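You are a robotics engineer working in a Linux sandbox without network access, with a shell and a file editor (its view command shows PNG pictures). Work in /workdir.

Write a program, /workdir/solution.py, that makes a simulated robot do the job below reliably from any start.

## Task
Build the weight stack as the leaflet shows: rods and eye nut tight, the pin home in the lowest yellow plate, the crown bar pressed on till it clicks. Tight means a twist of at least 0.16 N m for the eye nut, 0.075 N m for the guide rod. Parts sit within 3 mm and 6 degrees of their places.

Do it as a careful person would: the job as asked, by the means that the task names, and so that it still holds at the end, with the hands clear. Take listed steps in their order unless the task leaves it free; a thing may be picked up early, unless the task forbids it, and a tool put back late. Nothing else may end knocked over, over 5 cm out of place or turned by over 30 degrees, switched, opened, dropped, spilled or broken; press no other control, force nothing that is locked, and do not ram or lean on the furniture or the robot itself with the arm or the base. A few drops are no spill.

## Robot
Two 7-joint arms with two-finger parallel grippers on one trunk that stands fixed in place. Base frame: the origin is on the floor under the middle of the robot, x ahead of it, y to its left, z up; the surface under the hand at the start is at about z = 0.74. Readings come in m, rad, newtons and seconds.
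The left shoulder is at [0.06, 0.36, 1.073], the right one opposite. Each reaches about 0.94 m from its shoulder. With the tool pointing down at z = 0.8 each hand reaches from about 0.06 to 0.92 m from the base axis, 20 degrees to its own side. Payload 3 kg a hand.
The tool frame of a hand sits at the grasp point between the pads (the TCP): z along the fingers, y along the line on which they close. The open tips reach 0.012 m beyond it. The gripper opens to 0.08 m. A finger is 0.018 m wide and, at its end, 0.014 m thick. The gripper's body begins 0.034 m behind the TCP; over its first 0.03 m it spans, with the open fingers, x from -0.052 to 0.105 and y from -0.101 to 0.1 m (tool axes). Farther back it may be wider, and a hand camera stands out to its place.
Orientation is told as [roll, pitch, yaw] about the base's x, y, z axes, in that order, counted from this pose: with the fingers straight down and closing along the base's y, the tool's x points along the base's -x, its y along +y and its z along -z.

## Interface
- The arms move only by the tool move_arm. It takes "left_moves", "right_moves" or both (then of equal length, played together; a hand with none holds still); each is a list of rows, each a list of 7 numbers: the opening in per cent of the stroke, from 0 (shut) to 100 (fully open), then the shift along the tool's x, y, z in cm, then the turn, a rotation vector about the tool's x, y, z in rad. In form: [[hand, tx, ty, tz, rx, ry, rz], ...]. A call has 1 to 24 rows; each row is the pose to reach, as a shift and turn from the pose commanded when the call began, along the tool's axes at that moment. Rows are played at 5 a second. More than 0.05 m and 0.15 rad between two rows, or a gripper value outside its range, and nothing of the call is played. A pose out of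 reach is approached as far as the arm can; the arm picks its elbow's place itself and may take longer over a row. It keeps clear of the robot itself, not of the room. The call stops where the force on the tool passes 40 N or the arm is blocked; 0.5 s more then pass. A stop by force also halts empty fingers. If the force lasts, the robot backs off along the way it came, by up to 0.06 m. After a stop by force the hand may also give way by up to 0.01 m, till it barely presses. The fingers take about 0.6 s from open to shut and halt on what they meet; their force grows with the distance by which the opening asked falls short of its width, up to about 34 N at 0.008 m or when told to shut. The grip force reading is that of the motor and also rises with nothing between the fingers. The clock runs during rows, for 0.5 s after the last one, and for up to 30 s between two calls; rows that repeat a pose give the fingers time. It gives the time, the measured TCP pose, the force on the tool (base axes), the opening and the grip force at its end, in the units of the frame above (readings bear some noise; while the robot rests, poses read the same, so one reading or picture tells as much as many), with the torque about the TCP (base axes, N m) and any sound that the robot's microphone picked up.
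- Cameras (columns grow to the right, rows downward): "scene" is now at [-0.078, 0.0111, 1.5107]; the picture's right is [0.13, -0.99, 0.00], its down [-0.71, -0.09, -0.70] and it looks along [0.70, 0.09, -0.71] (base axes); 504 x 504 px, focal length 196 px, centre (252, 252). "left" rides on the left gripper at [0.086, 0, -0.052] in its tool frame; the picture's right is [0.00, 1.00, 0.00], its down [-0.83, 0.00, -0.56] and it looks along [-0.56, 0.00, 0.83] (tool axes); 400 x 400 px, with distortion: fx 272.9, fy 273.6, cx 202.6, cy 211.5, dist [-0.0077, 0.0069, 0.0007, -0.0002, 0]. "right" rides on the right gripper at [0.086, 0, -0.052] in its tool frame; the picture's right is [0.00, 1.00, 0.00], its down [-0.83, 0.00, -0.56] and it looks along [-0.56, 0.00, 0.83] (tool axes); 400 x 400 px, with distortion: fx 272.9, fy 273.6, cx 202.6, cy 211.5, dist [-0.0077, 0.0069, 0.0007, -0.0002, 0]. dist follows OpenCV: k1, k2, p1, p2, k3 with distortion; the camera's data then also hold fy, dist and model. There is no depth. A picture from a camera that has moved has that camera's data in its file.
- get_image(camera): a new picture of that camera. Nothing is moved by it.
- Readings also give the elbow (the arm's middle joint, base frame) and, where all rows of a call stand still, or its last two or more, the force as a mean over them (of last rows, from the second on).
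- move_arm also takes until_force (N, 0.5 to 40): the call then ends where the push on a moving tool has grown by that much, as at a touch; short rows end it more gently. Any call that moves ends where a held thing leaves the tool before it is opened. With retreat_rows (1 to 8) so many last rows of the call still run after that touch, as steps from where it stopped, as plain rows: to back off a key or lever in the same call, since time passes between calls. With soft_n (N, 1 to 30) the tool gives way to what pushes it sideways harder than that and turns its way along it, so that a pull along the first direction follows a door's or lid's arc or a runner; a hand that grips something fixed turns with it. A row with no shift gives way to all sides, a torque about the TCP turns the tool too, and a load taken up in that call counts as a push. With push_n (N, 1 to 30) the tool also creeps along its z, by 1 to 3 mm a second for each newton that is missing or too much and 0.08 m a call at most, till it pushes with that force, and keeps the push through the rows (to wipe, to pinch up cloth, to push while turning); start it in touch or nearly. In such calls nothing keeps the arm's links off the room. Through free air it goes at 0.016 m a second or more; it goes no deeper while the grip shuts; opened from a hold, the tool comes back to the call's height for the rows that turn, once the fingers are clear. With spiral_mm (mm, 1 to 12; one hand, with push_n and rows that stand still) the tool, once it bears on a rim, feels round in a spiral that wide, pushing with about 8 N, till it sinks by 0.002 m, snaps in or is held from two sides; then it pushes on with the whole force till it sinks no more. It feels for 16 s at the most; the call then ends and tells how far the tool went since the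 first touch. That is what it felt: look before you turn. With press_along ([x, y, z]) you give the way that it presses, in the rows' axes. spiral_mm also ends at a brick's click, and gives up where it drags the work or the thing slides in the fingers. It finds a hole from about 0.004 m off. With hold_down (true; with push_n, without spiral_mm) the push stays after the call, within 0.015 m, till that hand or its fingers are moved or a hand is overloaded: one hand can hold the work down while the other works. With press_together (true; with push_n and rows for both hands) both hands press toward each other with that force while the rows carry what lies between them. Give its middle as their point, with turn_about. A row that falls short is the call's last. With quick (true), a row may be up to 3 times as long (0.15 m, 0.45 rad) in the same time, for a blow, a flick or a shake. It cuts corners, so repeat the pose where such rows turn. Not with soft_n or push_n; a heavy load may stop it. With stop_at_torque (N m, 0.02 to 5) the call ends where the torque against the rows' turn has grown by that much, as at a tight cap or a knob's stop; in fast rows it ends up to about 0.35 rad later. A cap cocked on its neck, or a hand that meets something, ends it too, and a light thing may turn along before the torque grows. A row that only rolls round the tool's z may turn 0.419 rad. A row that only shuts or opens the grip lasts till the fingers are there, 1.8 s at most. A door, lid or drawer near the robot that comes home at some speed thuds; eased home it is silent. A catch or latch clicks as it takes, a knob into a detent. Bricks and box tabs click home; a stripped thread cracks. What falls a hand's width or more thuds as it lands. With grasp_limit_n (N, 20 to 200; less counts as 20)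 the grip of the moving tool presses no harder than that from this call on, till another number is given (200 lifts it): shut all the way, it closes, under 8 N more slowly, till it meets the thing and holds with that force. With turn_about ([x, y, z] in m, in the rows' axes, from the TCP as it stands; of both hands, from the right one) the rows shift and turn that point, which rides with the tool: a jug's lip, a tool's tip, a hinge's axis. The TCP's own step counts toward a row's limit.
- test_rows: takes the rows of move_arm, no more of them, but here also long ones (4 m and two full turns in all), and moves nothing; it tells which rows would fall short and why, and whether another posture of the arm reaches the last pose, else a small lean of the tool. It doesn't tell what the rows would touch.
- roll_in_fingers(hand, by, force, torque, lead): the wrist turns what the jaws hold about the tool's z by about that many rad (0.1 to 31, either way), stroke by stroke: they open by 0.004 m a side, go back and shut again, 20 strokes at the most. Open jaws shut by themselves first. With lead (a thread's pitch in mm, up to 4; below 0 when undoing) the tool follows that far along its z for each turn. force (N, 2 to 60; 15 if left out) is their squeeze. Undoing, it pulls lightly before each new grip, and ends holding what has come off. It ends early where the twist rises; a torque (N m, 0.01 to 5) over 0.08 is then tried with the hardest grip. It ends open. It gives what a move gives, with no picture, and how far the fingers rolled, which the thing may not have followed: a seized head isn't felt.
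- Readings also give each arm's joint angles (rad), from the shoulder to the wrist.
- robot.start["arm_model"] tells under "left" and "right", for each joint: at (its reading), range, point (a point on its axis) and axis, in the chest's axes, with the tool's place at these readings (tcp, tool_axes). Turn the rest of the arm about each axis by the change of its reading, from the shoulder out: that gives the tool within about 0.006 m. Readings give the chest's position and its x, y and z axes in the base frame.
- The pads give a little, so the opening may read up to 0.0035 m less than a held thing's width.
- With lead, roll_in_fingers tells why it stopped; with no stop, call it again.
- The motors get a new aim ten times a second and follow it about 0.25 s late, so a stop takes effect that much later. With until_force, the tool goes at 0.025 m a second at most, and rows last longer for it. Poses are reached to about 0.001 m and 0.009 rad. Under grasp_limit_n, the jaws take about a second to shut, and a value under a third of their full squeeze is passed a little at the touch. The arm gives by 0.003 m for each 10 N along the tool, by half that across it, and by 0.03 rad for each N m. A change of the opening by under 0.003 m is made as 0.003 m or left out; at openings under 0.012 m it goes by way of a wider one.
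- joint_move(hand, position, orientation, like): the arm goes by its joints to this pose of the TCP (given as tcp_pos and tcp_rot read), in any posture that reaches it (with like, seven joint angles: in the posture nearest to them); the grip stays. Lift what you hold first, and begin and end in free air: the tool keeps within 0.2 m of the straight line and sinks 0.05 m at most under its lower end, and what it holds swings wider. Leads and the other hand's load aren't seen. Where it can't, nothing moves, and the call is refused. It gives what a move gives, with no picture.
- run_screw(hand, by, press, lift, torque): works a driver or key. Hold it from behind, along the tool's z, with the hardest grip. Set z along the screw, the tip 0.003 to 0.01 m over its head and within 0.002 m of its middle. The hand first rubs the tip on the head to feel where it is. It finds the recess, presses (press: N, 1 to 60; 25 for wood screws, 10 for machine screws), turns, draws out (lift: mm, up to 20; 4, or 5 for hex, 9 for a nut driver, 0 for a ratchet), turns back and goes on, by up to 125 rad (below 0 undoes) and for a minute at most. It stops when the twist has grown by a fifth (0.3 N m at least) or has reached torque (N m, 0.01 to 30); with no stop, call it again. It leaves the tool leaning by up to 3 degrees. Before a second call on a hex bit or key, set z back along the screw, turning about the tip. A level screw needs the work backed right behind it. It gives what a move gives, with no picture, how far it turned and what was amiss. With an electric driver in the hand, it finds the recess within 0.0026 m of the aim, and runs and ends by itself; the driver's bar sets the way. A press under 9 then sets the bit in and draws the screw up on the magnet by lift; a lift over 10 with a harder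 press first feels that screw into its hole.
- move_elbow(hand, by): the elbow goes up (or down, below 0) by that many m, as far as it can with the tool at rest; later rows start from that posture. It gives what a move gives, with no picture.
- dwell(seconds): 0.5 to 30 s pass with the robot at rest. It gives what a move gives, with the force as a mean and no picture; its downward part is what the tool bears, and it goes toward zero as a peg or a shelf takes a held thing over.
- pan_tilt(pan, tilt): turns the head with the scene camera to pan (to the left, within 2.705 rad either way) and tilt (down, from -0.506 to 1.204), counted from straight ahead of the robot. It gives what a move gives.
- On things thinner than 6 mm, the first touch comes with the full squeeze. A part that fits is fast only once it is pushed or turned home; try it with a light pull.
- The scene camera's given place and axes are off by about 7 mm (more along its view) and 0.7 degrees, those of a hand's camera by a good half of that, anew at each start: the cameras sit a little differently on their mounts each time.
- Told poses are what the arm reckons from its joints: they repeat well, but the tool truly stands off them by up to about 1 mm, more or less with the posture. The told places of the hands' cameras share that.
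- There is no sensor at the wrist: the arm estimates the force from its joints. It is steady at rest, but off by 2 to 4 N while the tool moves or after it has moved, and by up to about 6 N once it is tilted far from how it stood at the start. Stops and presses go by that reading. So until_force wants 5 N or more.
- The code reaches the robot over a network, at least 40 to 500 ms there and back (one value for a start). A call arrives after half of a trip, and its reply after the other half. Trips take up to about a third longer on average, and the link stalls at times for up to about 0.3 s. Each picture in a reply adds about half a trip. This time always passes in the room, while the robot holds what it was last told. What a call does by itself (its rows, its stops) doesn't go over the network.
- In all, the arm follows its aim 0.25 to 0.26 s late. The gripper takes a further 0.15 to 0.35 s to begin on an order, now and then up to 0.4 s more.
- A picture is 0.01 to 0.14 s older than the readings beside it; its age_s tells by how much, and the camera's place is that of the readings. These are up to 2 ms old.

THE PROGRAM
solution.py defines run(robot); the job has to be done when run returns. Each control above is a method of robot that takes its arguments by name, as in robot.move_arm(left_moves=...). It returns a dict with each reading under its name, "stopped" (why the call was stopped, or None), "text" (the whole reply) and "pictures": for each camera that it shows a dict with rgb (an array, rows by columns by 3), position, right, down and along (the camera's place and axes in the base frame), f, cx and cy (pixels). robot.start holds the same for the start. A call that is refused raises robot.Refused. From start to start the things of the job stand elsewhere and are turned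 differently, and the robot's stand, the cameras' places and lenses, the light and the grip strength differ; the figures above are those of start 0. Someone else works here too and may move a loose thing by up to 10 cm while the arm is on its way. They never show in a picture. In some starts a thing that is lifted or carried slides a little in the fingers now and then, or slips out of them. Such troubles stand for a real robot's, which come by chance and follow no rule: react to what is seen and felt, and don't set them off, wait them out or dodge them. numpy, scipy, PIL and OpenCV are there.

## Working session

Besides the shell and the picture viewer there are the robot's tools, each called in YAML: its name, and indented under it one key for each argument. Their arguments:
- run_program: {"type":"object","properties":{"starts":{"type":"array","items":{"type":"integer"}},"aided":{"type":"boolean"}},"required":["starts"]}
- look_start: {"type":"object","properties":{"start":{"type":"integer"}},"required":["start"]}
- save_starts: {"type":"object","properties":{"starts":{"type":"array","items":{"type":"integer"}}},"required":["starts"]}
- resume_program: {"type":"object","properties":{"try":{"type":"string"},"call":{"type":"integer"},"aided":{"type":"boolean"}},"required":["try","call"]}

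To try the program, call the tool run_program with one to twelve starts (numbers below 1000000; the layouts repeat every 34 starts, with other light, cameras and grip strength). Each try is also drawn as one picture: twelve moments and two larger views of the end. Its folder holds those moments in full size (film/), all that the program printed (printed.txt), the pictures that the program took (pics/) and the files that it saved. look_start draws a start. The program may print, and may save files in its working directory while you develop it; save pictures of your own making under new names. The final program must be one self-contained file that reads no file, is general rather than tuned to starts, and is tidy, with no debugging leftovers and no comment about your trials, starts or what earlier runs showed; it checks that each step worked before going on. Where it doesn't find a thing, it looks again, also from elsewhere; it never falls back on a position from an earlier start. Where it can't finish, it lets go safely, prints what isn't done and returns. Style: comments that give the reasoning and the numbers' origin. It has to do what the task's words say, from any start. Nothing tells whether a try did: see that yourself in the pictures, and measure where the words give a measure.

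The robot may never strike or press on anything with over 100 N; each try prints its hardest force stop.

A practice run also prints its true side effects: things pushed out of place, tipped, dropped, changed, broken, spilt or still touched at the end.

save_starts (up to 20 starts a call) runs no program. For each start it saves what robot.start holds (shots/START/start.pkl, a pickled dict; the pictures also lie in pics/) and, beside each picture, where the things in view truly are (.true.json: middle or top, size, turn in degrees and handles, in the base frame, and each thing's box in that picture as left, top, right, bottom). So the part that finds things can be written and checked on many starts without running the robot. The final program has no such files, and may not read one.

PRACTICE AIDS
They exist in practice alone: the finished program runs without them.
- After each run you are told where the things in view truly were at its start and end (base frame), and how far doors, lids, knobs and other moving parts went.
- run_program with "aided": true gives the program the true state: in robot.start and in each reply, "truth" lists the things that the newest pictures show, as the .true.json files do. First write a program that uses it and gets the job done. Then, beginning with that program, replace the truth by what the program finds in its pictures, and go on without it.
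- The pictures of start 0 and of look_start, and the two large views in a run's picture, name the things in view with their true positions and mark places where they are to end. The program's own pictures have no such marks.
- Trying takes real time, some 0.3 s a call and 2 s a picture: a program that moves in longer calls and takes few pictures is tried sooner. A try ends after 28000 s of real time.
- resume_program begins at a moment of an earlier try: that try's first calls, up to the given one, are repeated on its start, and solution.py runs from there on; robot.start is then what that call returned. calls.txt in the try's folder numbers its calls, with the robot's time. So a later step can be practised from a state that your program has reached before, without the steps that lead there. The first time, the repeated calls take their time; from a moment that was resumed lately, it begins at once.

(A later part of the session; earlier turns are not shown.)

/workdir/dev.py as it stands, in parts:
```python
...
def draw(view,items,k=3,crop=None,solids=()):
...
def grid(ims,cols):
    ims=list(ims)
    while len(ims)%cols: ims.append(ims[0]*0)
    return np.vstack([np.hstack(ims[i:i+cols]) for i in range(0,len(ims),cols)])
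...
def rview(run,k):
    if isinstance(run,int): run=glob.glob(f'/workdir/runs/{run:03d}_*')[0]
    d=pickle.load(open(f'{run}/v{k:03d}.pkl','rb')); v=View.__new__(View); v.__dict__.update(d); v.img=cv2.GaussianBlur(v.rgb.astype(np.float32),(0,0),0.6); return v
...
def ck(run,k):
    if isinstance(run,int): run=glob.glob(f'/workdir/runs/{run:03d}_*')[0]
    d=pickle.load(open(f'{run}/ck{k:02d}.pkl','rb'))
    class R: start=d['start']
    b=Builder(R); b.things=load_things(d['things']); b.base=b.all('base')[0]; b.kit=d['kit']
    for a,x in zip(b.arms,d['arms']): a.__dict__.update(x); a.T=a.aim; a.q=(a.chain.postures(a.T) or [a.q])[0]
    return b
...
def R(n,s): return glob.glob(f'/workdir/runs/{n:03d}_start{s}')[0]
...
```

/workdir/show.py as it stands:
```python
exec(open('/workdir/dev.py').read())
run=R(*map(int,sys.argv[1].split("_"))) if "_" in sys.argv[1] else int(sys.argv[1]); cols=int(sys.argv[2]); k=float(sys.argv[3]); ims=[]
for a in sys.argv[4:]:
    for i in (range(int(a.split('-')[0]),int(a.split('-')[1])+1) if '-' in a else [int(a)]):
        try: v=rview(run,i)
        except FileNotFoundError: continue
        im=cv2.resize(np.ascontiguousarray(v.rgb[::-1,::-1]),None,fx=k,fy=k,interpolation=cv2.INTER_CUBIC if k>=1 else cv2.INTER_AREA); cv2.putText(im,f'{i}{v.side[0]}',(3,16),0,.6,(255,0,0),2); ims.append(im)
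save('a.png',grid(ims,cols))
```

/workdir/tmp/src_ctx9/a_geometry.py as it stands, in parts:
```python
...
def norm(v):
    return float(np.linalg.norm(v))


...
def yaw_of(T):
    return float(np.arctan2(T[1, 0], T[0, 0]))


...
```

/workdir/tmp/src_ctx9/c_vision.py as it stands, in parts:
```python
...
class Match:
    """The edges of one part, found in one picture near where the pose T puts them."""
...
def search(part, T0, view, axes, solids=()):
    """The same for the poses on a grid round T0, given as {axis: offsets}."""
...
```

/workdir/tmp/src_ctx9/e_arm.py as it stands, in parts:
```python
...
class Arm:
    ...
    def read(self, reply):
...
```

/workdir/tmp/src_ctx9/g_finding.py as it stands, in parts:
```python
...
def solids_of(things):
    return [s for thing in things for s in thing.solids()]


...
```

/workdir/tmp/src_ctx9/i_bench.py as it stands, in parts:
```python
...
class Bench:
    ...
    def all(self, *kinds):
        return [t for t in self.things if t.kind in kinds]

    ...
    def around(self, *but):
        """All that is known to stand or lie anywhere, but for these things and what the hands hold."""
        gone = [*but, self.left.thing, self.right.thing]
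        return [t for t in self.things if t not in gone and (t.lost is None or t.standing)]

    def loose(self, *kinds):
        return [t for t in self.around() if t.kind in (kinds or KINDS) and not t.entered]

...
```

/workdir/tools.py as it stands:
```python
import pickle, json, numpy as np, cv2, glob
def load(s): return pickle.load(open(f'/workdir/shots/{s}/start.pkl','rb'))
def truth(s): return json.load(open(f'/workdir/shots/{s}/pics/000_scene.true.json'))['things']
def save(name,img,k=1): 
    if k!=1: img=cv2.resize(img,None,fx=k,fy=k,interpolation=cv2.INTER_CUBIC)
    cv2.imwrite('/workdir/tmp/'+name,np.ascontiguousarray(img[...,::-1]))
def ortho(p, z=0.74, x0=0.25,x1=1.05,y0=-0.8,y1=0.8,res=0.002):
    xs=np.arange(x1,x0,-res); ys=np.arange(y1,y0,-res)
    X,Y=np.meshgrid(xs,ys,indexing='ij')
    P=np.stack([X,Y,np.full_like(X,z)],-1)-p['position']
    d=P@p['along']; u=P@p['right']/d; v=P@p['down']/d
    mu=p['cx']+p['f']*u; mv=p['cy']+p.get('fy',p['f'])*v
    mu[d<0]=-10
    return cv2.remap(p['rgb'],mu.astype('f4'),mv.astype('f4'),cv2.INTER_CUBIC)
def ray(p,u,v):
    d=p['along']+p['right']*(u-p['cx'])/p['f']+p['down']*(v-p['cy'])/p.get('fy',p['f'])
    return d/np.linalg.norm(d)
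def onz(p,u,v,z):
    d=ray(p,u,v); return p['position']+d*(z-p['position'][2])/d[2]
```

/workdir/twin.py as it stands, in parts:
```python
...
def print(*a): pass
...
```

```bash
cd /workdir; cat > tmp/z.py <<'E'
exec(open('/workdir/dev.py').read())
import re
for s in (0,2,4,6,7,8,10,13,21,22,30,31):
    L=open(R(38,s)+'/log.txt').read().split('\n')
    for i,l in enumerate(L):
        if 'confirm buffer' in l:
            k=int(re.search(r'v(\d+)\]',l).group(1)); v=rview(R(38,s),k)
            nxt=' '.join(x.split('] ',1)[-1][:46] for x in L[i+1:i+3])
            h=rview(R(38,s),k+1)
            print(s,k,v.side,round(v.opening,4),v.T[:3,2].round(2),'| next view opening',round(h.opening,4),h.kind,'|',nxt)
E
python3 tmp/z.py
```

```text
0 45 left 0.0419 [ 0.21 -0.52 -0.83] | next view opening 0.0278 buffer | regard buffer 0.7725 46 [ 0.5  0.7 -1.7] [-0.0 anchor 0.7637 292 [-0.256  0.15  -0.675] [ 0.0
0 52 left 0.0419 [ 0. -0. -1.] | next view opening 0.0282 buffer | regard buffer 0.7825 46 [-0.735  0.445 -0.36 ] anchor 0.7163 208 [0.224 0.449 0.9  ] [ 0.0015
0 131 right 0.0416 [ 0.14  0.01 -0.99] | next view opening 0.0285 buffer | regard buffer 0.85 48 [-0.802  1.087 -0.617] [ anchor 0.9414 239 [-0.346 -0.791  0.871] [-0.0
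0 136 left 0.0419 [ 0. -0. -1.] | next view opening 0.0797 None |    !! move_arm stopped in row 3 (left hand): t TROUBLE buffer left arm: stopped in row 3 (lef
0 140 left 0.0416 [ 0. -0. -1.] | next view opening 0.0285 buffer | regard buffer 0.8167 48 [-0.164  0.638 -0.072] anchor 0.8421 209 [0.032 0.24  0.626] [ 0.0008
2 110 right 0.0418 [-0.4   0.16 -0.9 ] | next view opening 0.0281 buffer | regard buffer 0.822 47 [ 1.43  -0.232 -0.147]  anchor 0.82 150 [ 0.143 -0.275  0.561] [-0.000
2 115 right 0.0417 [-0.   -0.01 -1.  ] | next view opening 0.0283 buffer | regard buffer 0.8122 47 [-0.126 -0.333  0.127] anchor 0.8983 295 [ 0.329 -0.252 -0.195] [-0.0
4 37 left 0.0413 [ 0.  0. -1.] | next view opening 0.0347 None | put aside buffer [ 0.455 -0.2    0.747] 0 3.24 === checkpoint 2 call 153 cpu 24 q3 0.213 0.02
4 50 right 0.0417 [ 0.   -0.01 -1.  ] | next view opening 0.0796 None |    !! move_arm stopped in row 2 (right hand):  jaws stopped right 0.0254 19.8 [ 0.8 -0.2 -0.3
4 56 right 0.0417 [-0.  0. -1.] | next view opening 0.08 None |    !! move_arm stopped in row 2 (right hand):  jaws stopped right 0.025 19.4 [-0.3  1.2  0.9]
4 62 right 0.0421 [-0.  0. -1.] | next view opening 0.08 None | bad hold buffer right 0.0273 2 [0.52  0.015 1. TROUBLE buffer the right hand does not hold th
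4 65 right 0.0421 [ 0. -0. -1.] | next view opening 0.0273 buffer | regard buffer 0.8158 44 [-0.76   0.642  0.558] anchor 0.7819 188 [ 0.0142 -0.0096  0.1032] [ 
4 70 left 0.0421 [-0.15 -0.   -0.99] | next view opening 0.0281 buffer | regard buffer 0.7949 45 [0.272 0.722 0.392] [- anchor 0.6959 148 [ 0.1941 -0.0771 -0.0388] [-
4 132 left 0.0417 [-0. -0. -1.] | next view opening 0.0277 buffer | regard buffer 0.7949 45 [-0.229  0.569  0.14 ] anchor 0.7744 297 [0.117 0.322 0.501] [ 0.0039
4 138 right 0.0421 [-0. -0. -1.] | next view opening 0.0277 buffer | regard buffer 0.7513 45 [-0.93   0.512  0.049] anchor 0.798 297 [ 0.065  0.37  -0.011] [-0.00
6 52 left 0.0417 [-0.  0. -1.] | next view opening 0.08 None |    !! move_arm stopped in row 2 (left hand): t jaws stopped left 0.0241 21.9 [-1.7 -0.9 -0.2]
6 58 left 0.0418 [ 0.  0. -1.] | next view opening 0.08 None |    !! move_arm stopped in row 2 (left hand): t jaws stopped left 0.0241 22.6 [ 0.5 -1.6 -0.4]
6 64 left 0.042 [ 0. -0. -1.] | next view opening 0.0271 buffer | regard buffer 0.7974 44 [-0.567 -0.483  0.037] anchor 0.8826 298 [-0.166  0.49  -0.427] [ 0.0
6 69 right 0.0418 [ 0.3   0.13 -0.95] | next view opening 0.0279 buffer | regard buffer 0.7841 50 [ 2.4  0.1 -2.5] [-0.0 anchor 0.8311 148 [-0.249 -0.161  0.491] [-0.0
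7 58 left 0.0421 [ 0. -0. -1.] | next view opening 0.0278 buffer | regard buffer 0.825 46 [ 0.257 -0.309  0.469]  anchor 0.9497 298 [-0.1831 -0.1233  0.1857] [0
7 63 left 0.0416 [-0.  0. -1.] | next view opening 0.0281 buffer | regard buffer 0.7929 48 [-0.159 -0.187  0.499] anchor 0.8519 189 [-0.248 -0.307 -0.333] [-0.0
7 140 right 0.0421 [-0.01  0.   -1.  ] | next view opening 0.0286 buffer | regard buffer 0.7452 48 [ 0.1753 -0.2277 -0.16 anchor 0.9689 193 [-0.512 -1.253  0.865] [-0.0
7 145 left 0.0421 [-0. -0. -1.] | next view opening 0.0278 buffer | regard buffer 0.825 46 [0.264 0.099 0.402] [-0 anchor 0.8413 189 [-0.149  0.097  0.658] [ 0.0
8 52 left 0.0415 [ 0. -0. -1.] | next view opening 0.0275 buffer | regard buffer 0.8026 45 [-1.8 -0.6 -0.6] [ 0.0 anchor 0.9161 298 [ 0.962 -0.179 -0.122] [0.  
8 57 right 0.08 [ 0.05  0.14 -0.99] | next view opening 0.027 buffer | regard buffer 0.8026 45 [-0.507 -0.179 -0.635] anchor 0.8848 191 [ 0.342 -0.78   0.092] [-0.0
10 45 left 0.0416 [ 0.  0. -1.] | next view opening 0.0276 buffer | regard buffer 0.7825 46 [ 0.339 -0.412 -0.655] anchor 0.8594 249 [-0.135  0.361  0.658] [ 0.0
10 50 right 0.042 [ 0.01  0.   -1.  ] | next view opening 0.08 None |    !! move_arm stopped in row 2 (right hand):  jaws stopped right 0.0248 29.2 [1.1 1.2 0.6]
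10 56 right 0.042 [-0. -0. -1.] | next view opening 0.0272 buffer | regard buffer 0.7711 44 [ 0.29   0.046 -0.503] anchor 0.8519 297 [ 0.42  -0.336  0.839] [-0.0
10 158 left 0.0416 [-0.  0. -1.] | next view opening 0.028 buffer | regard buffer 0.8122 47 [ 0.574 -0.054 -0.251] anchor 0.907 258 [-0.176  0.222  0.434] [ 0.00
10 163 right 0.0416 [-0. -0. -1.] | next view opening 0.0284 buffer | regard buffer 0.8167 48 [-0.1027  0.0445 -0.16 anchor 0.8658 298 [ 0.515 -0.404  0.083] [ 0. 
13 67 left 0.0418 [ 0.  0. -1.] | next view opening 0.028 buffer | regard buffer 0.775 46 [-1.9 -1.4  0.6] [ 0.00 anchor 0.7609 297 [-0.162  0.349  0.151] [-0.0
13 72 left 0.0416 [-0. -0. -1.] | next view opening 0.028 buffer | regard buffer 0.8 46 [-1.7 -0.8 -0. ] [ 0.0013 anchor 0.8454 194 [0.522 0.12  0.532] [-0.0003
21 54 right 0.0417 [-0.13  0.06 -0.99] | next view opening 0.027 buffer |    !! move_arm stopped in row 2 (right hand):  jaws stopped right 0.0237 28 [1.  0.8 0.1]
21 58 left 0.042 [-0.11 -0.11 -0.99] | next view opening 0.0282 buffer | regard buffer 0.822 47 [-1.435 -1.343  0.656]  anchor 0.75 148 [-1.123 -0.696 -0.381] [-0.000
21 141 left 0.0417 [ 0.  0. -1.] | next view opening 0.0285 buffer | regard buffer 0.8175 46 [-1.46  -0.862  0.655] anchor 0.9091 297 [-0.316 -0.612  0.139] [ 0.0
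21 146 right 0.0417 [ 0.01 -0.   -1.  ] | next view opening 0.0276 buffer | regard buffer 0.7184 44 [-0.0949 -0.2456 -0.16 anchor 0.8339 283 [-0.885 -0.466 -0.334] [-0.0
22 44 right 0.0421 [ 0.15 -0.01 -0.99] | next view opening 0.027 buffer | regard buffer 0.7974 44 [ 0.8 -0.4 -1.6] [-0.0 anchor 0.5547 256 [ 2.6  0.3 -0.2] [0.0007 0.0
22 50 left 0.0416 [ 0.  0. -1.] | next view opening 0.0278 buffer | regard buffer 0.8075 46 [-0.316 -0.75  -0.299] anchor 0.9161 298 [-0.333  0.152  0.341] [0.  
22 55 right 0.0429 [-0. -0. -1.] | next view opening 0.0429 None | void buffer 0.005647 False confirm buffer 0.9065 [-0.1458 -0.2134  0.    
22 56 right 0.0429 [ 0.15  0.   -0.99] | next view opening 0.0799 None |    !! move_arm stopped in row 2 (right hand):  jaws stopped right 0.024 28.8 [ 0.7  0.6 -1.6]
22 62 right 0.0421 [ 0.15 -0.   -0.99] | next view opening 0.0799 None |    !! move_arm stopped in row 2 (right hand):  jaws stopped right 0.024 29.7 [ 0.6  0.3 -0.9]
22 68 right 0.0421 [ 0.15  0.   -0.99] | next view opening 0.027 buffer | regard buffer 0.7974 44 [ 0.563 -0.249 -1.107] anchor 0.8311 148 [-0.029 -1.226  1.145] [-0.0
22 168 right 0.0418 [ 0. -0. -1.] | next view opening 0.0799 None |    !! move_arm stopped in row 2 (right hand):  jaws stopped right 0.0243 29.6 [ 1.1 -0.8 -1. 
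22 172 right 0.0421 [ 0. -0. -1.] | next view opening 0.0799 None | put aside buffer [ 0.706 -0.15   0.747] -0.785 confirm nut 0.5674298 [ 0.3 -1.6 -1.9]
22 198 right 0.0418 [ 0.  0. -1.] | next view opening 0.0281 buffer | regard buffer 0.7725 46 [-0.097 -0.227 -0.541] anchor 0.8088 204 [-0.091 -0.888  0.867] [-0.0
22 203 left 0.0421 [ 0.15 -0.   -0.99] | next view opening 0.0275 buffer | regard buffer 0.765 46 [-0.035 -0.287 -0.657]  anchor 0.9458 240 [0.001 0.344 0.469] [ 0.001 
30 60 left 0.0421 [ 0.14 -0.06 -0.99] | next view opening 0.0285 buffer | regard buffer 0.8075 46 [-0.357  0.605 -0.691] anchor 0.9305 187 [0.0987 0.1171 0.2352] [0.00
30 65 left 0.0421 [-0. -0. -1.] | next view opening 0.0281 buffer | regard buffer 0.825 46 [ 0.385  0.565 -0.332]  anchor 0.918 183 [-0.73  -0.37  -0.104] [-0.00
```

```bash
cd /workdir; head -3 runs/038_start6/log.txt | cut -c1-900; grep -n -e 'step' -e TROUBLE -e found -e 'fallen' runs/038_start6/log.txt | tail -32 | cut -c1-200; python3 show.py 38_6 4 0.8 8-15
```

```text
[53 80s v21] swing home left [ 0.34  -0.034 -0.304 -0.004 -0.225  0.024  0.201]
[54 82s v21]    swung [ 0.0097 -0.0006 -0.009   0.0007 -0.007   0.0002  0.005 ] [ 0.     -0.0002  0.    ]
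[69 110s v27] found [('base', 0.61, 0.11), ('stand', 0.746, -0.245), ('head', 0.746, -0.245), ('holder', 0.745, 0.476), ('rod', 0.745, 0.446), ('rod', 0.745, 0.506), ('red', 0.558, 0.517), ('red', 0.618, -0.107), ('red', 0.61, 0.255), ('red', 0.756, -0.042), ('yellow', 0.628, -0.292), ('yellow', 0.571, -0.038), ('yellow', 0.566, 0.407), ('green', 0.627, -0.191), ('green', 0.736, 0.322), ('green', 0.585, 0.33), ('crown', 0.805, 0.112), ('buffer', 0.816, -0.018), ('buffer', 0.464, 0.084), ('buffer', 0.829, -0.142), ('buffer', 0.891, 0.393), ('pin', 0.709, 0.117), ('clutter', 0.956, 0.111), ('clutter', 0.927, -0.63), ('clutter', 0.616, -0.64), ('clutter', 0.642, -0.384), ('clutter', 0.642, -0.507), ('wall', 1.08, 0.0), ('nut', 0.835, -0.238)] missing [] bias [ 0.087  0.005 -0.463]
224:[708 1636s v157] found green 0.9952 [ 0.627 -0.191  0.746] [0. 0. 1.]
225:[708 1636s v157] found green 0.9711 [0.737 0.322 0.746] [0. 0. 1.]
226:[708 1636s v157] found green 0.9404 [0.586 0.33  0.746] [0. 0. 1.]
227:[708 1636s v157] found crown 0.9629 [ 0.411 -0.022  0.746] [0. 0. 1.]
228:[708 1636s v157] found buffer 0.9494 [ 0.829 -0.142  0.747] [0. 0. 1.]
229:[708 1636s v157] found buffer 0.9258 [0.892 0.393 0.747] [0. 0. 1.]
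230:[708 1636s v157]   fallen? pin 0.5909496 0.8115 191 [0.446 0.216 0.75 ] [0. 0. 1.]
231:[708 1636s v157]   fallen? pin 0.58674043 0.5 190 [0.48  0.186 0.75 ] [0. 0. 1.]
232:[708 1636s v157]   fallen? pin 0.5865737 0.4842 190 [0.48  0.185 0.75 ] [0. 0. 1.]
233:[708 1636s v157]   fallen? pin 0.5786225 0.3936 188 [0.48  0.219 0.75 ] [0. 0. 1.]
234:[708 1636s v157]   fallen? pin 0.57825017 0.3651 189 [0.447 0.181 0.75 ] [0. 0. 1.]
235:[708 1636s v157]   fallen? pin 0.6009585 0.8115 191 [0.446 0.216 0.75 ] [0. 0. 1.]
236:[708 1636s v157]   fallen? pin 0.59880996 0.5105 190 [0.48  0.186 0.75 ] [0. 0. 1.]
237:[708 1636s v157]   fallen? pin 0.59201366 0.3822 191 [0.48  0.219 0.755] [0.218 0.    0.976]
238:[708 1636s v157]   fallen? pin 0.587116 0.4 185 [0.469 0.221 0.742] [-0.185 -0.     0.983]
239:[708 1636s v157]   fallen? pin 0.5823184 0.5053 190 [0.48  0.186 0.75 ] [0. 0. 1.]
240:[708 1636s v157]   fallen? pin 0.6177519 0.8743 191 [0.447 0.217 0.752] [0.072 0.    0.997]
241:[708 1636s v157]   fallen? pin 0.59788734 0.545 189 [0.443 0.213 0.753] [0.125 0.    0.992]
242:[708 1636s v157]   fallen? pin 0.5941667 0.4868 189 [0.481 0.186 0.75 ] [0. 0. 1.]
243:[708 1636s v157]   fallen? pin 0.5907942 0.3777 188 [0.447 0.182 0.75 ] [0.152 0.    0.988]
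244:[708 1636s v157]   fallen? pin 0.5895249 0.2766 188 [0.44 0.2  0.75] [0. 0. 1.]
245:[708 1636s v157]   fallen? pin 0.6460234 0.4468 188 [0.462 0.202 0.773] [ 0.993 -0.039 -0.111]
246:[708 1636s v157]   fallen? pin 0.6460234 0.4316 190 [0.462 0.202 0.773] [ 0.994 -0.07  -0.079]
247:[708 1636s v157]   fallen? pin 0.6460234 0.4171 187 [0.462 0.202 0.773] [ 0.994 -0.112 -0.021]
248:[708 1636s v157]   fallen? pin 0.6460234 0.4421 190 [0.462 0.202 0.773] [ 0.995 -0.104 -0.004]
249:[708 1636s v157]   fallen? pin 0.6460234 0.4681 188 [0.462 0.203 0.774] [ 0.99  -0.     0.141]
250:[708 1636s v157] found pin 0.8743 [0.463 0.201 0.75 ] [0.072 0.    0.997]
251:[708 1636s v157] found nut 0.5922287 [ 0.834 -0.239  0.753] [-0.     0.97  -0.242]
254:    if k>=k0 and k<STOP: LOG('--- step',k,s[0]); b.step(*s); b.keep_pin_home(); checkpoint(b,k+1)
256:  File "solution.py", line 2796, in step
259:    raise Hopeless(f"no {kind} can be " + ("reached" if self.loose(kind) else "found"))
260:<run_path>.Hopeless: no yellow can be found
```

View /workdir/tmp/a.png

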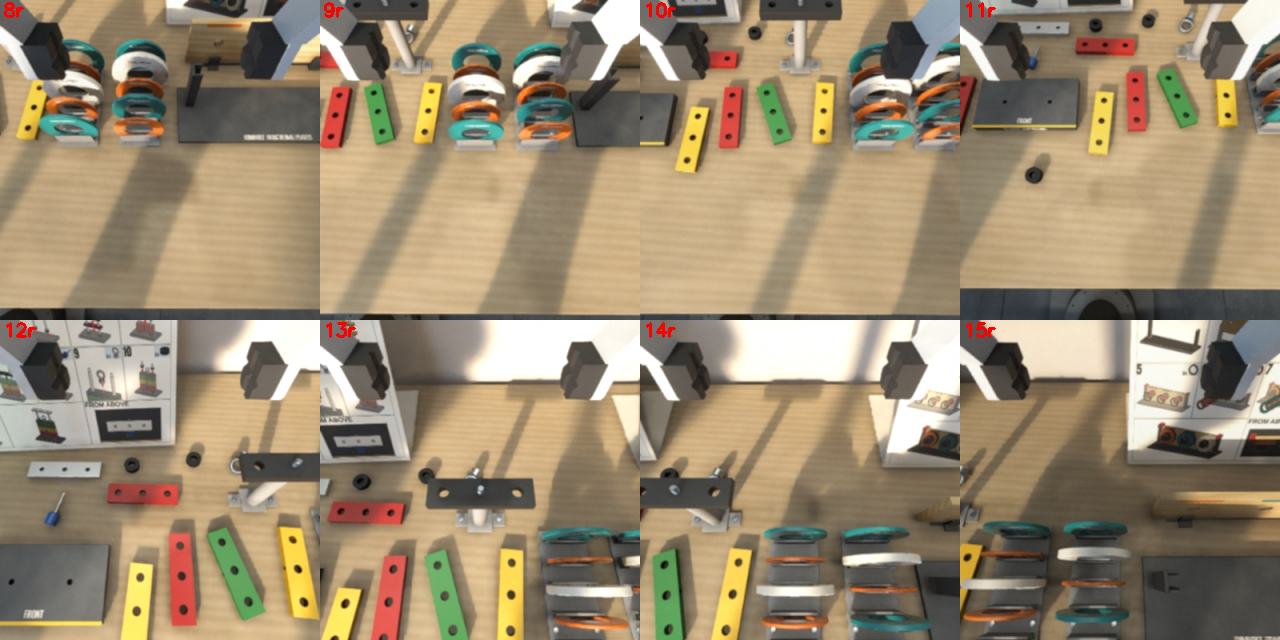

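```bash
cd /workdir; grep -n -v -e 'fallen' -e swung -e 'swing home' runs/038_start6/log.txt | awk '/--- step 9/,0' | cut -c1-160 | head -50; cat > tmp/z.py <<'E'
exec(open('/workdir/dev.py').read())
b=ck(R(38,6),12)
for t in b.all('clutter','yellow'): print(t.kind,t.p,yaw_of(t.T),[(s.half*2).round(3) for s in t.part.solids],t.built)
E
python3 tmp/z.py
```

```text
148:[532 1299s v93] --- step 9 yellow
151:[538 1314s v94] confirm yellow 0.9562 [ 0.696 -0.51   0.   ]
152:[548 1331s v95] regard yellow 0.9829 117 [ 0.564 -0.625 -0.633] [ 0.0018 -0.0026  0.002 ] [0.0411 0.0432 0.0509] [0.0054 0.0011 0.0007] 0.9829
153:[550 1333s v96] anchor 0.8571 91 [-0.628  0.15   0.236] [0.0008 0.0009 0.0001] [0.127 0.07  0.383]
154:[550 1333s v96] regard yellow 0.9328 119 [-0.267  0.671  0.456] [-0.0003  0.0005 -0.0001] [0.0422 0.0395 0.0515] [0.0052 0.0011 0.0007] 0.9328
155:[559 1353s v96] helper grip 0.036 30.3 [ 0.  -3.6 -1. ]
156:[563 1363s v96] lowered 0.006537 [ 0.8 -1.7 -1.7]
157:[566 1367s v97] anchor 0.8829 111 [-0.071 -0.397  0.484] [-0.001   0.0008  0.004 ] [0.0552 0.1349 0.2403]
158:[566 1367s v97] locate yellow 1 64 [0.318 0.255 0.208] [-0.0006 -0.003  -0.0003] [0.2668 0.0607 0.2714] 1
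159:[568 1370s v97] === checkpoint 12 call 568 cpu 32 q3 -0.225 0.201
160:[568 1370s v97] --- step 10 yellow
165:[580 1401s v100] confirm yellow 0.603 [0.247 0.388 0.   ]
166:[588 1420s v103] found yellow 0.9672 [ 0.629 -0.292  0.746] [0. 0. 1.]
167:[597 1443s v106] confirm yellow 0.6774 [ 0.0728 -0.0492  0.    ]
168:[640 1512s v125] found green 0.96 [0.737 0.322 0.746] [0. 0. 1.]
169:[640 1512s v125] found green 0.9416 [ 0.626 -0.191  0.746] [0. 0. 1.]
170:[640 1512s v125] found green 0.926 [0.586 0.33  0.746] [0. 0. 1.]
171:[640 1512s v125] found crown 0.9814 [ 0.411 -0.022  0.746] [0. 0. 1.]
172:[640 1512s v125] found buffer 0.9699 [0.891 0.393 0.747] [0. 0. 1.]
173:[640 1512s v125] found buffer 0.9597 [ 0.828 -0.142  0.747] [0. 0. 1.]
194:[640 1512s v125] found pin 0.85 [0.463 0.201 0.75 ] [0. 0. 1.]
195:[640 1512s v125] found nut 0.6148324 [ 0.836 -0.238  0.752] [ 0.     0.97  -0.242]
196:[674 1574s v141] found green 0.9878 [0.585 0.33  0.746] [0. 0. 1.]
197:[674 1574s v141] found green 0.9837 [ 0.627 -0.191  0.746] [0. 0. 1.]
198:[674 1574s v141] found green 0.9503 [0.737 0.322 0.746] [0. 0. 1.]
199:[674 1574s v141] found crown 0.9698 [ 0.411 -0.022  0.746] [0. 0. 1.]
200:[674 1574s v141] found buffer 0.9699 [ 0.829 -0.142  0.747] [0. 0. 1.]
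201:[674 1574s v141] found buffer 0.9548 [0.892 0.393 0.747] [0. 0. 1.]
222:[674 1574s v141] found pin 0.8307 [0.463 0.2   0.751] [0.092 0.    0.996]
223:[674 1574s v141] found nut 0.53934693 [ 0.832 -0.238  0.753] [-0.     0.97  -0.242]
224:[708 1636s v157] found green 0.9952 [ 0.627 -0.191  0.746] [0. 0. 1.]
225:[708 1636s v157] found green 0.9711 [0.737 0.322 0.746] [0. 0. 1.]
226:[708 1636s v157] found green 0.9404 [0.586 0.33  0.746] [0. 0. 1.]
227:[708 1636s v157] found crown 0.9629 [ 0.411 -0.022  0.746] [0. 0. 1.]
228:[708 1636s v157] found buffer 0.9494 [ 0.829 -0.142  0.747] [0. 0. 1.]
229:[708 1636s v157] found buffer 0.9258 [0.892 0.393 0.747] [0. 0. 1.]
250:[708 1636s v157] found pin 0.8743 [0.463 0.201 0.75 ] [0.072 0.    0.997]
251:[708 1636s v157] found nut 0.5922287 [ 0.834 -0.239  0.753] [-0.     0.97  -0.242]
252:[708 1636s v157] Traceback (most recent call last):
253:  File "solution.py", line 2946, in run
254:    if k>=k0 and k<STOP: LOG('--- step',k,s[0]); b.step(*s); b.keep_pin_home(); checkpoint(b,k+1)
255:                                                 ~~~~~~^^^^
256:  File "solution.py", line 2796, in step
257:    arm = self.fetch(kind, goal)
258:  File "solution.py", line 2213, in fetch
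259:    raise Hopeless(f"no {kind} can be " + ("reached" if self.loose(kind) else "found"))
260:<run_path>.Hopeless: no yellow can be found
261:
yellow [ 0.6284 -0.2921  0.746 ] 3.0574051668545277 [array([0.13 , 0.036, 0.012])] False
yellow [0.6101 0.1102 0.8265] -1.5716388505207495 [array([0.13 , 0.036, 0.012])] True
yellow [0.6101 0.1102 0.8385] -1.5716388505207495 [array([0.13 , 0.036, 0.012])] True
clutter [0.9555 0.111  0.74  ] 0.0 [array([0.1 , 0.43, 0.31])] False
clutter [ 0.927 -0.63   0.74 ] 0.0 [array([0.162, 0.144, 0.115])] False
clutter [ 0.6165 -0.6405  0.74  ] 0.0 [array([0.123, 0.123, 0.115])] False
clutter [ 0.642 -0.384  0.74 ] 0.0 [array([0.186, 0.09 , 0.115])] False
clutter [ 0.642 -0.507  0.74 ] 0.0 [array([0.192, 0.09 , 0.115])] False
```

```bash
cd /workdir; cat > tmp/z.py <<'E'
exec(open('/workdir/dev.py').read())
b=ck(R(38,6),12); t=b.loose('yellow')[0]; so=solids_of(u for u in b.around(t) if norm(u.p-t.p)<.3); ims=[]
for k in (98,99,100,104,105,106):
    v=rview(R(38,6),k); m=Match(t.part,t.T,v,1.5,so); print(k,m.hits,m.total); ims.append(draw(v,[(t.part,t.T)],1.25,solids=so))
save('a.png',grid(ims,3))
E
python3 tmp/z.py
```

```text
98 38.0 126.0
99 142.0 156.0
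100 18.0 121.0
104 75.0 126.0
105 130.0 156.0
106 20.0 122.0
```

View /workdir/tmp/a.png

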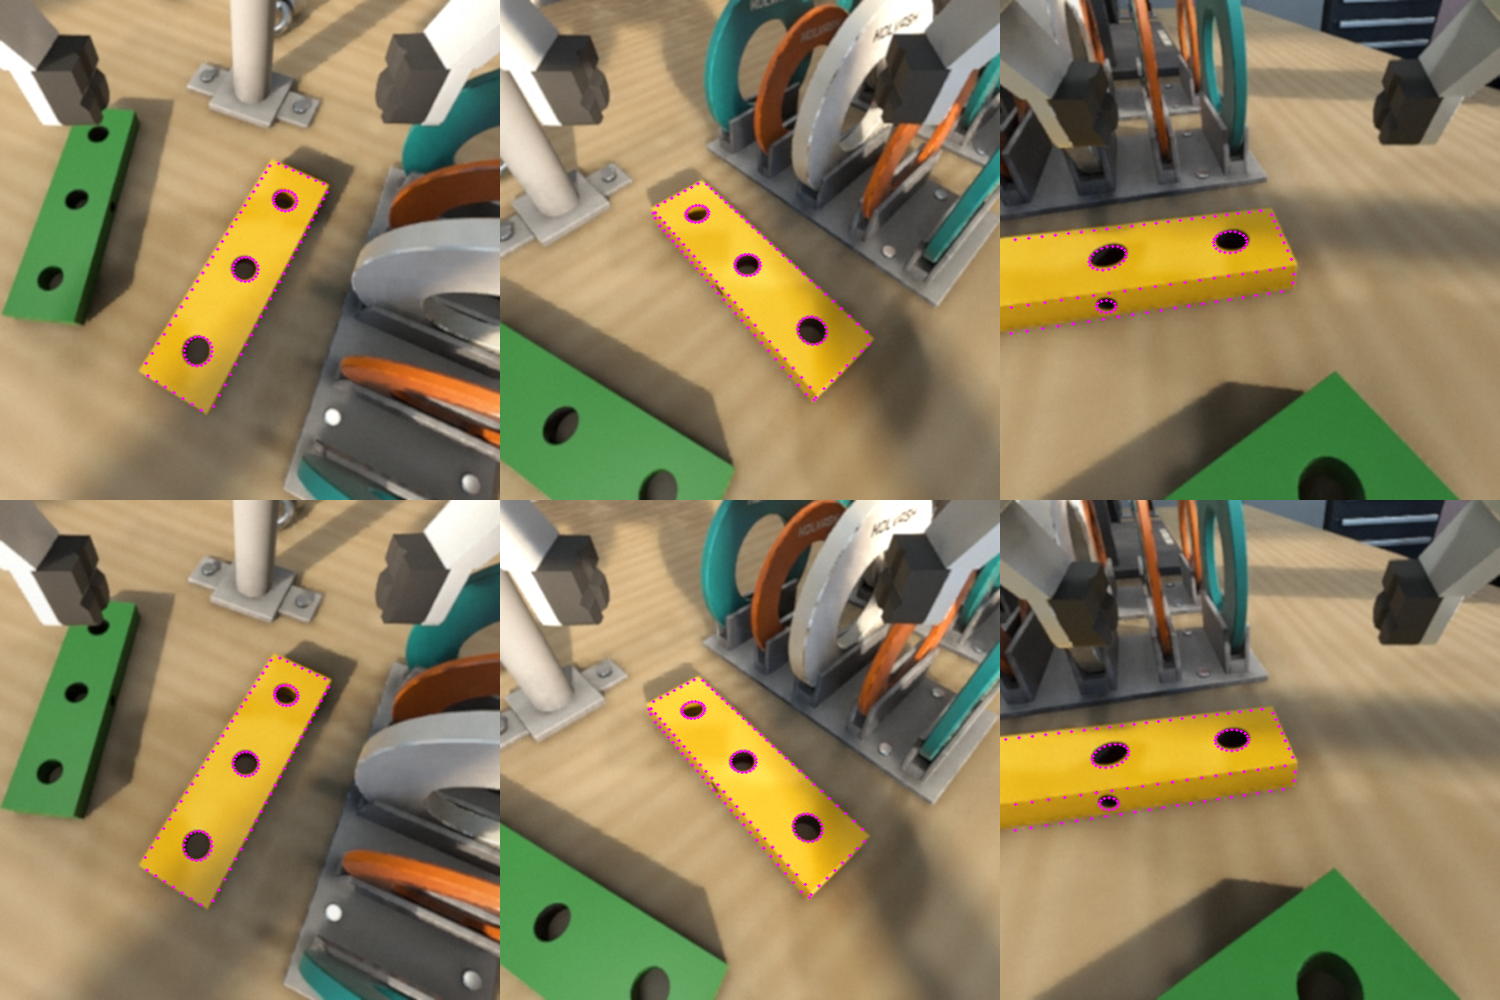

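```bash
cd /workdir; grep -v -e 'fallen' -e swung -e 'swing home' runs/038_start31/log.txt | cut -c1-220 | tail -n +2| head -70; echo; grep -v -e 'fallen' -e swung -e 'swing home' runs/038_start30/log.txt | awk '/--- step 4/,0' | cut -c1-200 | head -60
```

```text
[71 108s v27] === checkpoint 1 call 71 cpu 14 q3 -0.016 -0.133
[74 114s v28] confirm red 0.9854 [0.379 0.085 0.   ]
[83 128s v28] put aside red [0.513 0.2   0.746] 1.006e-18 9.989e-05 True
[93 146s v31] confirm crown 0.9251 [0.7   0.743 0.   ]
[95 149s v31] drag crown left [0.842 0.026 0.746] [ 0.827 -0.034  0.746] 0 [ 0.4   -0.171 -0.9  ]
[97 153s v31]    !! move_arm stopped in row 6 (left hand): touch
[108 178s v34] found crown 0.8623 [ 0.828 -0.033  0.746] [0. 0. 1.]
[117 198s v37] confirm crown 0.9307 [-0.225   0.1684  0.    ]
[126 214s v37]    !! move_arm stopped in row 10 (left hand): touch
[126 214s v37] put aside crown [ 0.513 -0.15   0.746] 0.7854 -0.0002218 True
[135 228s v40] confirm green 0.9654 [0.44  0.998 0.   ]
[139 233s v40] drag green left [0.85  0.216 0.746] [0.835 0.125 0.746] 0 [ 0.147 -0.027 -0.989]
[141 237s v40]    !! move_arm stopped in row 5 (left hand): touch
[150 254s v43] found green 0.9447 [0.835 0.125 0.746] [0. 0. 1.]
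[158 268s v46] confirm green 0.9421 [0.231 0.362 0.   ]
[166 282s v46]    !! move_arm stops so far: 1, the hardest at 48 N | stopped in row 12 (left hand): the force on the tool passed its limit at 48 N (the readings are from after the stop); the commanded pose is now the mea
[166 282s v46] TROUBLE left arm: stopped in row 12 (left hand): the force on the tool passed its limit at 48 N (the readings are from after the stop); the commanded pose is now the measured one
[176 300s v49] found green 0.9137 [0.751 0.048 0.746] [0. 0. 1.]
[184 318s v52] confirm green 0.9858 [0.099 0.442 0.   ]
[194 338s v52] put aside green [0.438 0.05  0.746] -0.7854 0.0006 True
[198 345s v52] === checkpoint 2 call 198 cpu 25 q3 0.01 -0.182
[198 345s v52] --- step 0 rod
[205 359s v54] fixture rod 0.8617 0.8681 [0.352 0.254 0.546] [-0.0001  0.0009  0.0105]
[214 374s v55] regard rod 0.9211 76 [-1.093  0.459  0.912] [0.0006 0.0053 0.    ] [0.786 0.05  0.353] [0.0006 0.0035 0.01  ] 0.9211
[217 377s v56] anchor 0.3468 124 [-1.3 -2.5 -0.2] [-0.0004 -0.0002  0.002 ] [0.227 0.208 0.514]
[217 377s v56] TROUBLE rod the stack is not seen where it stood
[225 390s v58] follow base 0.9364 [-6.5 -3.2  0. ] -0.06474
[225 390s v58] TROUBLE rod no clear way for the left arm
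[232 403s v60] follow base 0.9606 [ 0.1571 -0.2725  0.    ] 0.000363
[232 403s v60] TROUBLE rod no clear way for the left arm
[240 417s v62] follow base 0.9455 [ 0.309 -0.271  0.   ] -9.132e-05
[240 417s v62] TROUBLE rod no clear way for the left arm
[247 430s v64] follow base 0.9364 [ 0.221 -0.382  0.   ] -8.644e-06
[247 430s v64] TROUBLE rod no clear way for the left arm
[255 444s v66] follow base 0.9424 [ 0.119  -0.0689  0.    ] 0.0003218
[255 444s v66] TROUBLE rod no clear way for the left arm
[262 457s v68] follow base 0.9333 [ 0.323 -0.159  0.   ] 0.0003299
[262 457s v68] TROUBLE rod no clear way for the left arm
[270 471s v70] follow base 0.9455 [ 0.2739 -0.1915  0.    ] 2.367e-05
[270 471s v70] TROUBLE rod no clear way for the left arm
[277 484s v72] follow base 0.9576 [ 0.1025 -0.1573  0.    ] 0.0002806
[277 484s v72] TROUBLE rod no clear way for the left arm
[285 498s v74] follow base 0.9576 [ 0.1398 -0.1765  0.    ] -0.0001073
[285 498s v74] TROUBLE rod no clear way for the left arm
[285 498s v74] Traceback (most recent call last):
  File "solution.py", line 2946, in run
    if k>=k0 and k<STOP: LOG('--- step',k,s[0]); b.step(*s); b.keep_pin_home(); checkpoint(b,k+1)
                                                 ~~~~~~^^^^
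  File "solution.py", line 2810, in step
    raise Hopeless(f"the {kind} could not be put in its place")
<run_path>.Hopeless: the rod could not be put in its place

[289 507s v74]    !! move_arm stops so far: 1, the hardest at 48 N | stopped in row 14 (left hand): touch
[289 507s v74] caught rod [-0.0007  0.0003  0.0345] [-1.1  1.9  0.9]
[290 524s v74]    !! move_arm the left tool went since the first touch: [0.003, -0.0001, -0.0004] | stops so far: 1, the hardest at 48 N
[291 525s v74]    !! move_arm stops so far: 1, the hardest at 48 N | stopped in row 3 (left hand): touch
[291 525s v74] caught rod [0.0025 0.001  0.0344] [-1.   0.2 -0.1]
[292 542s v74]    !! move_arm the left tool went since the first touch: [0.0007, -0.0019, -0.0004] | stops so far: 1, the hardest at 48 N
[293 543s v74]    !! move_arm stops so far: 1, the hardest at 48 N | stopped in row 3 (left hand): touch
[293 543s v74] caught rod [ 0.0025 -0.0008  0.0339] [0.4 1.8 1.3]
[294 560s v74]    !! move_arm the left tool went since the first touch: [0.0005, -0.0027, -0.0004] | stops so far: 1, the hardest at 48 N
[299 567s v74]    !! move_arm stops so far: 1, the hardest at 48 N | stopped in row 9 (left hand): touch
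[299 567s v74] caught rod [-0.0007 -0.0004  0.0445] [-0.7  1.1 -1.1]
[300 584s v74]    !! move_arm the left tool went since the first touch: [0.0026, -0.0001, -0.0004] | stops so far: 1, the hardest at 48 N
[301 585s v74]    !! move_arm stops so far: 1, the hardest at 48 N | stopped in row 2 (left hand): touch
[301 585s v74] caught rod [ 0.0015 -0.0006  0.0441] [-1.5  2.3 -0.4]
[302 602s v74]    !! move_arm the left tool went since the first touch: [0.0026, -0.0002, -0.0004] | stops so far: 1, the hardest at 48 N
[303 603s v74]    !! move_arm stops so far: 1, the hardest at 48 N | stopped in row 3 (left hand): touch
[303 603s v74] caught rod [ 0.0045 -0.0004  0.0434] [ 0.   0.1 -0.6]
[304 620s v74]    !! move_arm the left tool went since the first touch: [0.0022, 0.0013, -0.0005] | stops so far: 1, the hardest at 48 N

[338 860s v69] --- step 4 red
[341 864s v70] confirm red 0.9927 [0.393 0.073 0.   ]
[349 879s v71] regard red 0.9469 113 [0.6 0.6 1.7] [ 0.0021 -0.0108  0.0092] [0.0351 0.0444 0.0453] [0.0056 0.001  0.0007] 0.9469
[351 881s v72] anchor 0.8182 55 [-0.26  -0.311 -0.023] [-0.0004  0.0001  0.0057] [0.154 0.083 0.533]
[351 881s v72] regard red 0.9286 112 [ 0.421  0.671 -0.01 ] [0.005  0.0003 0.0066] [0.0333 0.0515 0.0441] [0.0055 0.0009 0.0007] 0.9286
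[358 898s v72] helper grip 0.0359 28.2 [-2.7  5.6 -1.1]
[362 910s v72] lowered 0.001046 [2.8 5.6 2.9]
[365 913s v73] anchor 0.9043 115 [-1.14   0.715  1.011] [-0.0026  0.0022  0.0108] [0.0443 0.1041 0.1167]
[365 913s v73] locate red 1 71 [ 0.2796 -0.1172  0.219 ] [ 0.0013  0.0082 -0.0092] [0.2482 0.0567 0.2757] 1
[367 915s v73] === checkpoint 7 call 367 cpu 24 q3 0.216 0.072
[367 915s v73] --- step 5 red
[371 925s v74] confirm red 0.1533 [ 0.676 -1.271  0.   ]
[377 936s v77] found red 0.9764 [ 0.699 -0.214  0.746] [0. 0. 1.]
[380 942s v78] confirm red 0.9489 [0.157 0.382 0.   ]
[390 958s v79] regard red 0.898 98 [-0.053  0.235 -0.7  ] [ 0.0026 -0.0026 -0.0001] [0.0365 0.0438 0.0428] [0.0051 0.0011 0.0008] 0.898
[392 960s v80] anchor 0.6667 72 [-0.209 -0.468 -0.127] [-0.0016 -0.001  -0.0002] [0.448 0.081 0.639]
[392 960s v80] regard red 0.8878 98 [-0.324  0.082 -0.119] [ 0.0014 -0.0013 -0.0018] [0.0373 0.0417 0.0424] [0.0053 0.0011 0.0008] 0.8878
[401 980s v80] helper grip 0.0359 28.1 [0.  2.2 0.5]
[405 990s v80] lowered 0.003504 [-0.4  2.3  0.3]
[408 994s v81] anchor 0.982 111 [-0.387  0.178  0.463] [ 0.0012 -0.0019  0.0067] [0.0455 0.1129 0.1526]
[408 994s v81] locate red 1 63 [ 0.003  0.065 -0.589] [ 0.0019 -0.0008 -0.0122] [0.285 0.055 0.304] 1
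[410 996s v81] === checkpoint 8 call 410 cpu 26 q3 0.019 -0.058
[410 996s v81] --- step 6 red
[414 1004s v82] confirm red 0.8321 [0.168 1.37  0.   ]
[424 1019s v83] regard red 0.9223 103 [ 0.682  0.466 -0.608] [ 0.0026 -0.0011 -0.0008] [0.0354 0.0442 0.0429] [0.0051 0.0011 0.0007] 0.9223
[426 1021s v84] anchor 0.3111 45 [0.9 2.8 1.6] [ 0.0001  0.0001 -0.0032] [0.255 0.212 0.999]
[426 1021s v84] TROUBLE red the stack is not seen where it stood
[431 1032s v84]    !! move_arm stopped in row 10 (right hand): touch
[431 1032s v84] put aside red [ 0.538 -0.2    0.746] -0.7854 0.001451 True
[435 1039s v84] follow base 0 [0. 0. 0.] 0
[438 1044s v85] confirm red 0.9927 [-0.2 -3.9  0. ]
[444 1053s v85]    !! move_arm stopped in row 3 (right hand): the held thing left the tool; the commanded pose is now the measured one
[444 1053s v85] TROUBLE red right arm: stopped in row 3 (right hand): the held thing left the tool; the commanded pose is now the measured one
[455 1073s v88] found red 0.9767 [ 0.537 -0.205  0.746] [0. 0. 1.]
[456 1078s v88] follow base 0 [0. 0. 0.] 0
[460 1086s v89] confirm red 0.9854 [0.383 0.902 0.   ]
[470 1100s v90] regard red 0.92 100 [ 0.703  0.312 -0.556] [ 0.0026  0.0003 -0.0004] [0.0348 0.041  0.0418] [0.005  0.001  0.0008] 0.92
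[472 1102s v91] anchor 0.3878 49 [ 1.7  2.1 -0. ] [-0.0004  0.0003  0.0019] [0.5 0.2 2. ]
[472 1102s v91] TROUBLE red the stack is not seen where it stood
[477 1113s v91] put aside red [ 0.538 -0.2    0.746] -0.7854 0.0005563 True
[481 1120s v91] follow base 0 [0. 0. 0.] 0
[484 1125s v92] confirm red 0.9343 [-0.146 -1.01   0.   ]
[493 1141s v93] regard red 0.9293 99 [ 0.46   0.782 -0.622] [ 0.0019 -0.0044 -0.0006] [0.0362 0.0429 0.0428] [0.0051 0.0011 0.0008] 0.9293
[495 1143s v94] anchor 0.4583 72 [-0.704  1.177  1.13 ] [-0.0006  0.0004 -0.0008] [0.46  0.128 1.346]
[495 1143s v94] regard red 0.9293 99 [ 0.961 -1.138  1.289] [-0.0008 -0.0013 -0.0001] [0.0374 0.0416 0.0428] [0.0052 0.0011 0.0008] 0.9293
[501 1151s v94]    !! move_arm stopped in row 4 (right hand): touch
[501 1151s v94] caught red [0.0002 0.0002 0.0363] [-1.7 -0.4 -1.1]
[502 1157s v94]    !! move_arm the right tool went since the first touch: [-0.0025, -0.0014, -0.0065] | stopped in row 2 (right hand): it sank and bears again, or is held from two sides; the commanded
[503 1158s v94]    !! move_arm stopped in row 3 (right hand): touch
[503 1158s v94] caught red [-0.0024 -0.0012  0.0295] [-0.6  1.  -1.1]
[504 1164s v94]    !! move_arm the right tool went since the first touch: [-0.0005, -0.0003, -0.0029] | stopped in row 2 (right hand): it sank and bears again, or is held from two sides; the commanded
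[505 1165s v94]    !! move_arm stopped in row 3 (right hand): touch
[505 1165s v94] caught red [-0.003  -0.0017  0.0269] [ 0.6  1.4 -0.8]
[506 1170s v94]    !! move_arm the right tool went since the first touch: [-0.0001, -0.0002, 0.0001] | stopped in row 2 (right hand): it sank and bears again, or is held from two sides; the commanded 
[506 1170s v94] TROUBLE red the red does not find its hole
[509 1172s v94]    !! move_arm stopped in row 1 (right hand): touch
[512 1180s v94] follow base 0 [0. 0. 0.] 0
[512 1180s v94] TROUBLE red no clear view of the stack
[514 1182s v94] follow base 0 [0. 0. 0.] 0
[514 1182s v94] TROUBLE red no clear view of the stack
```

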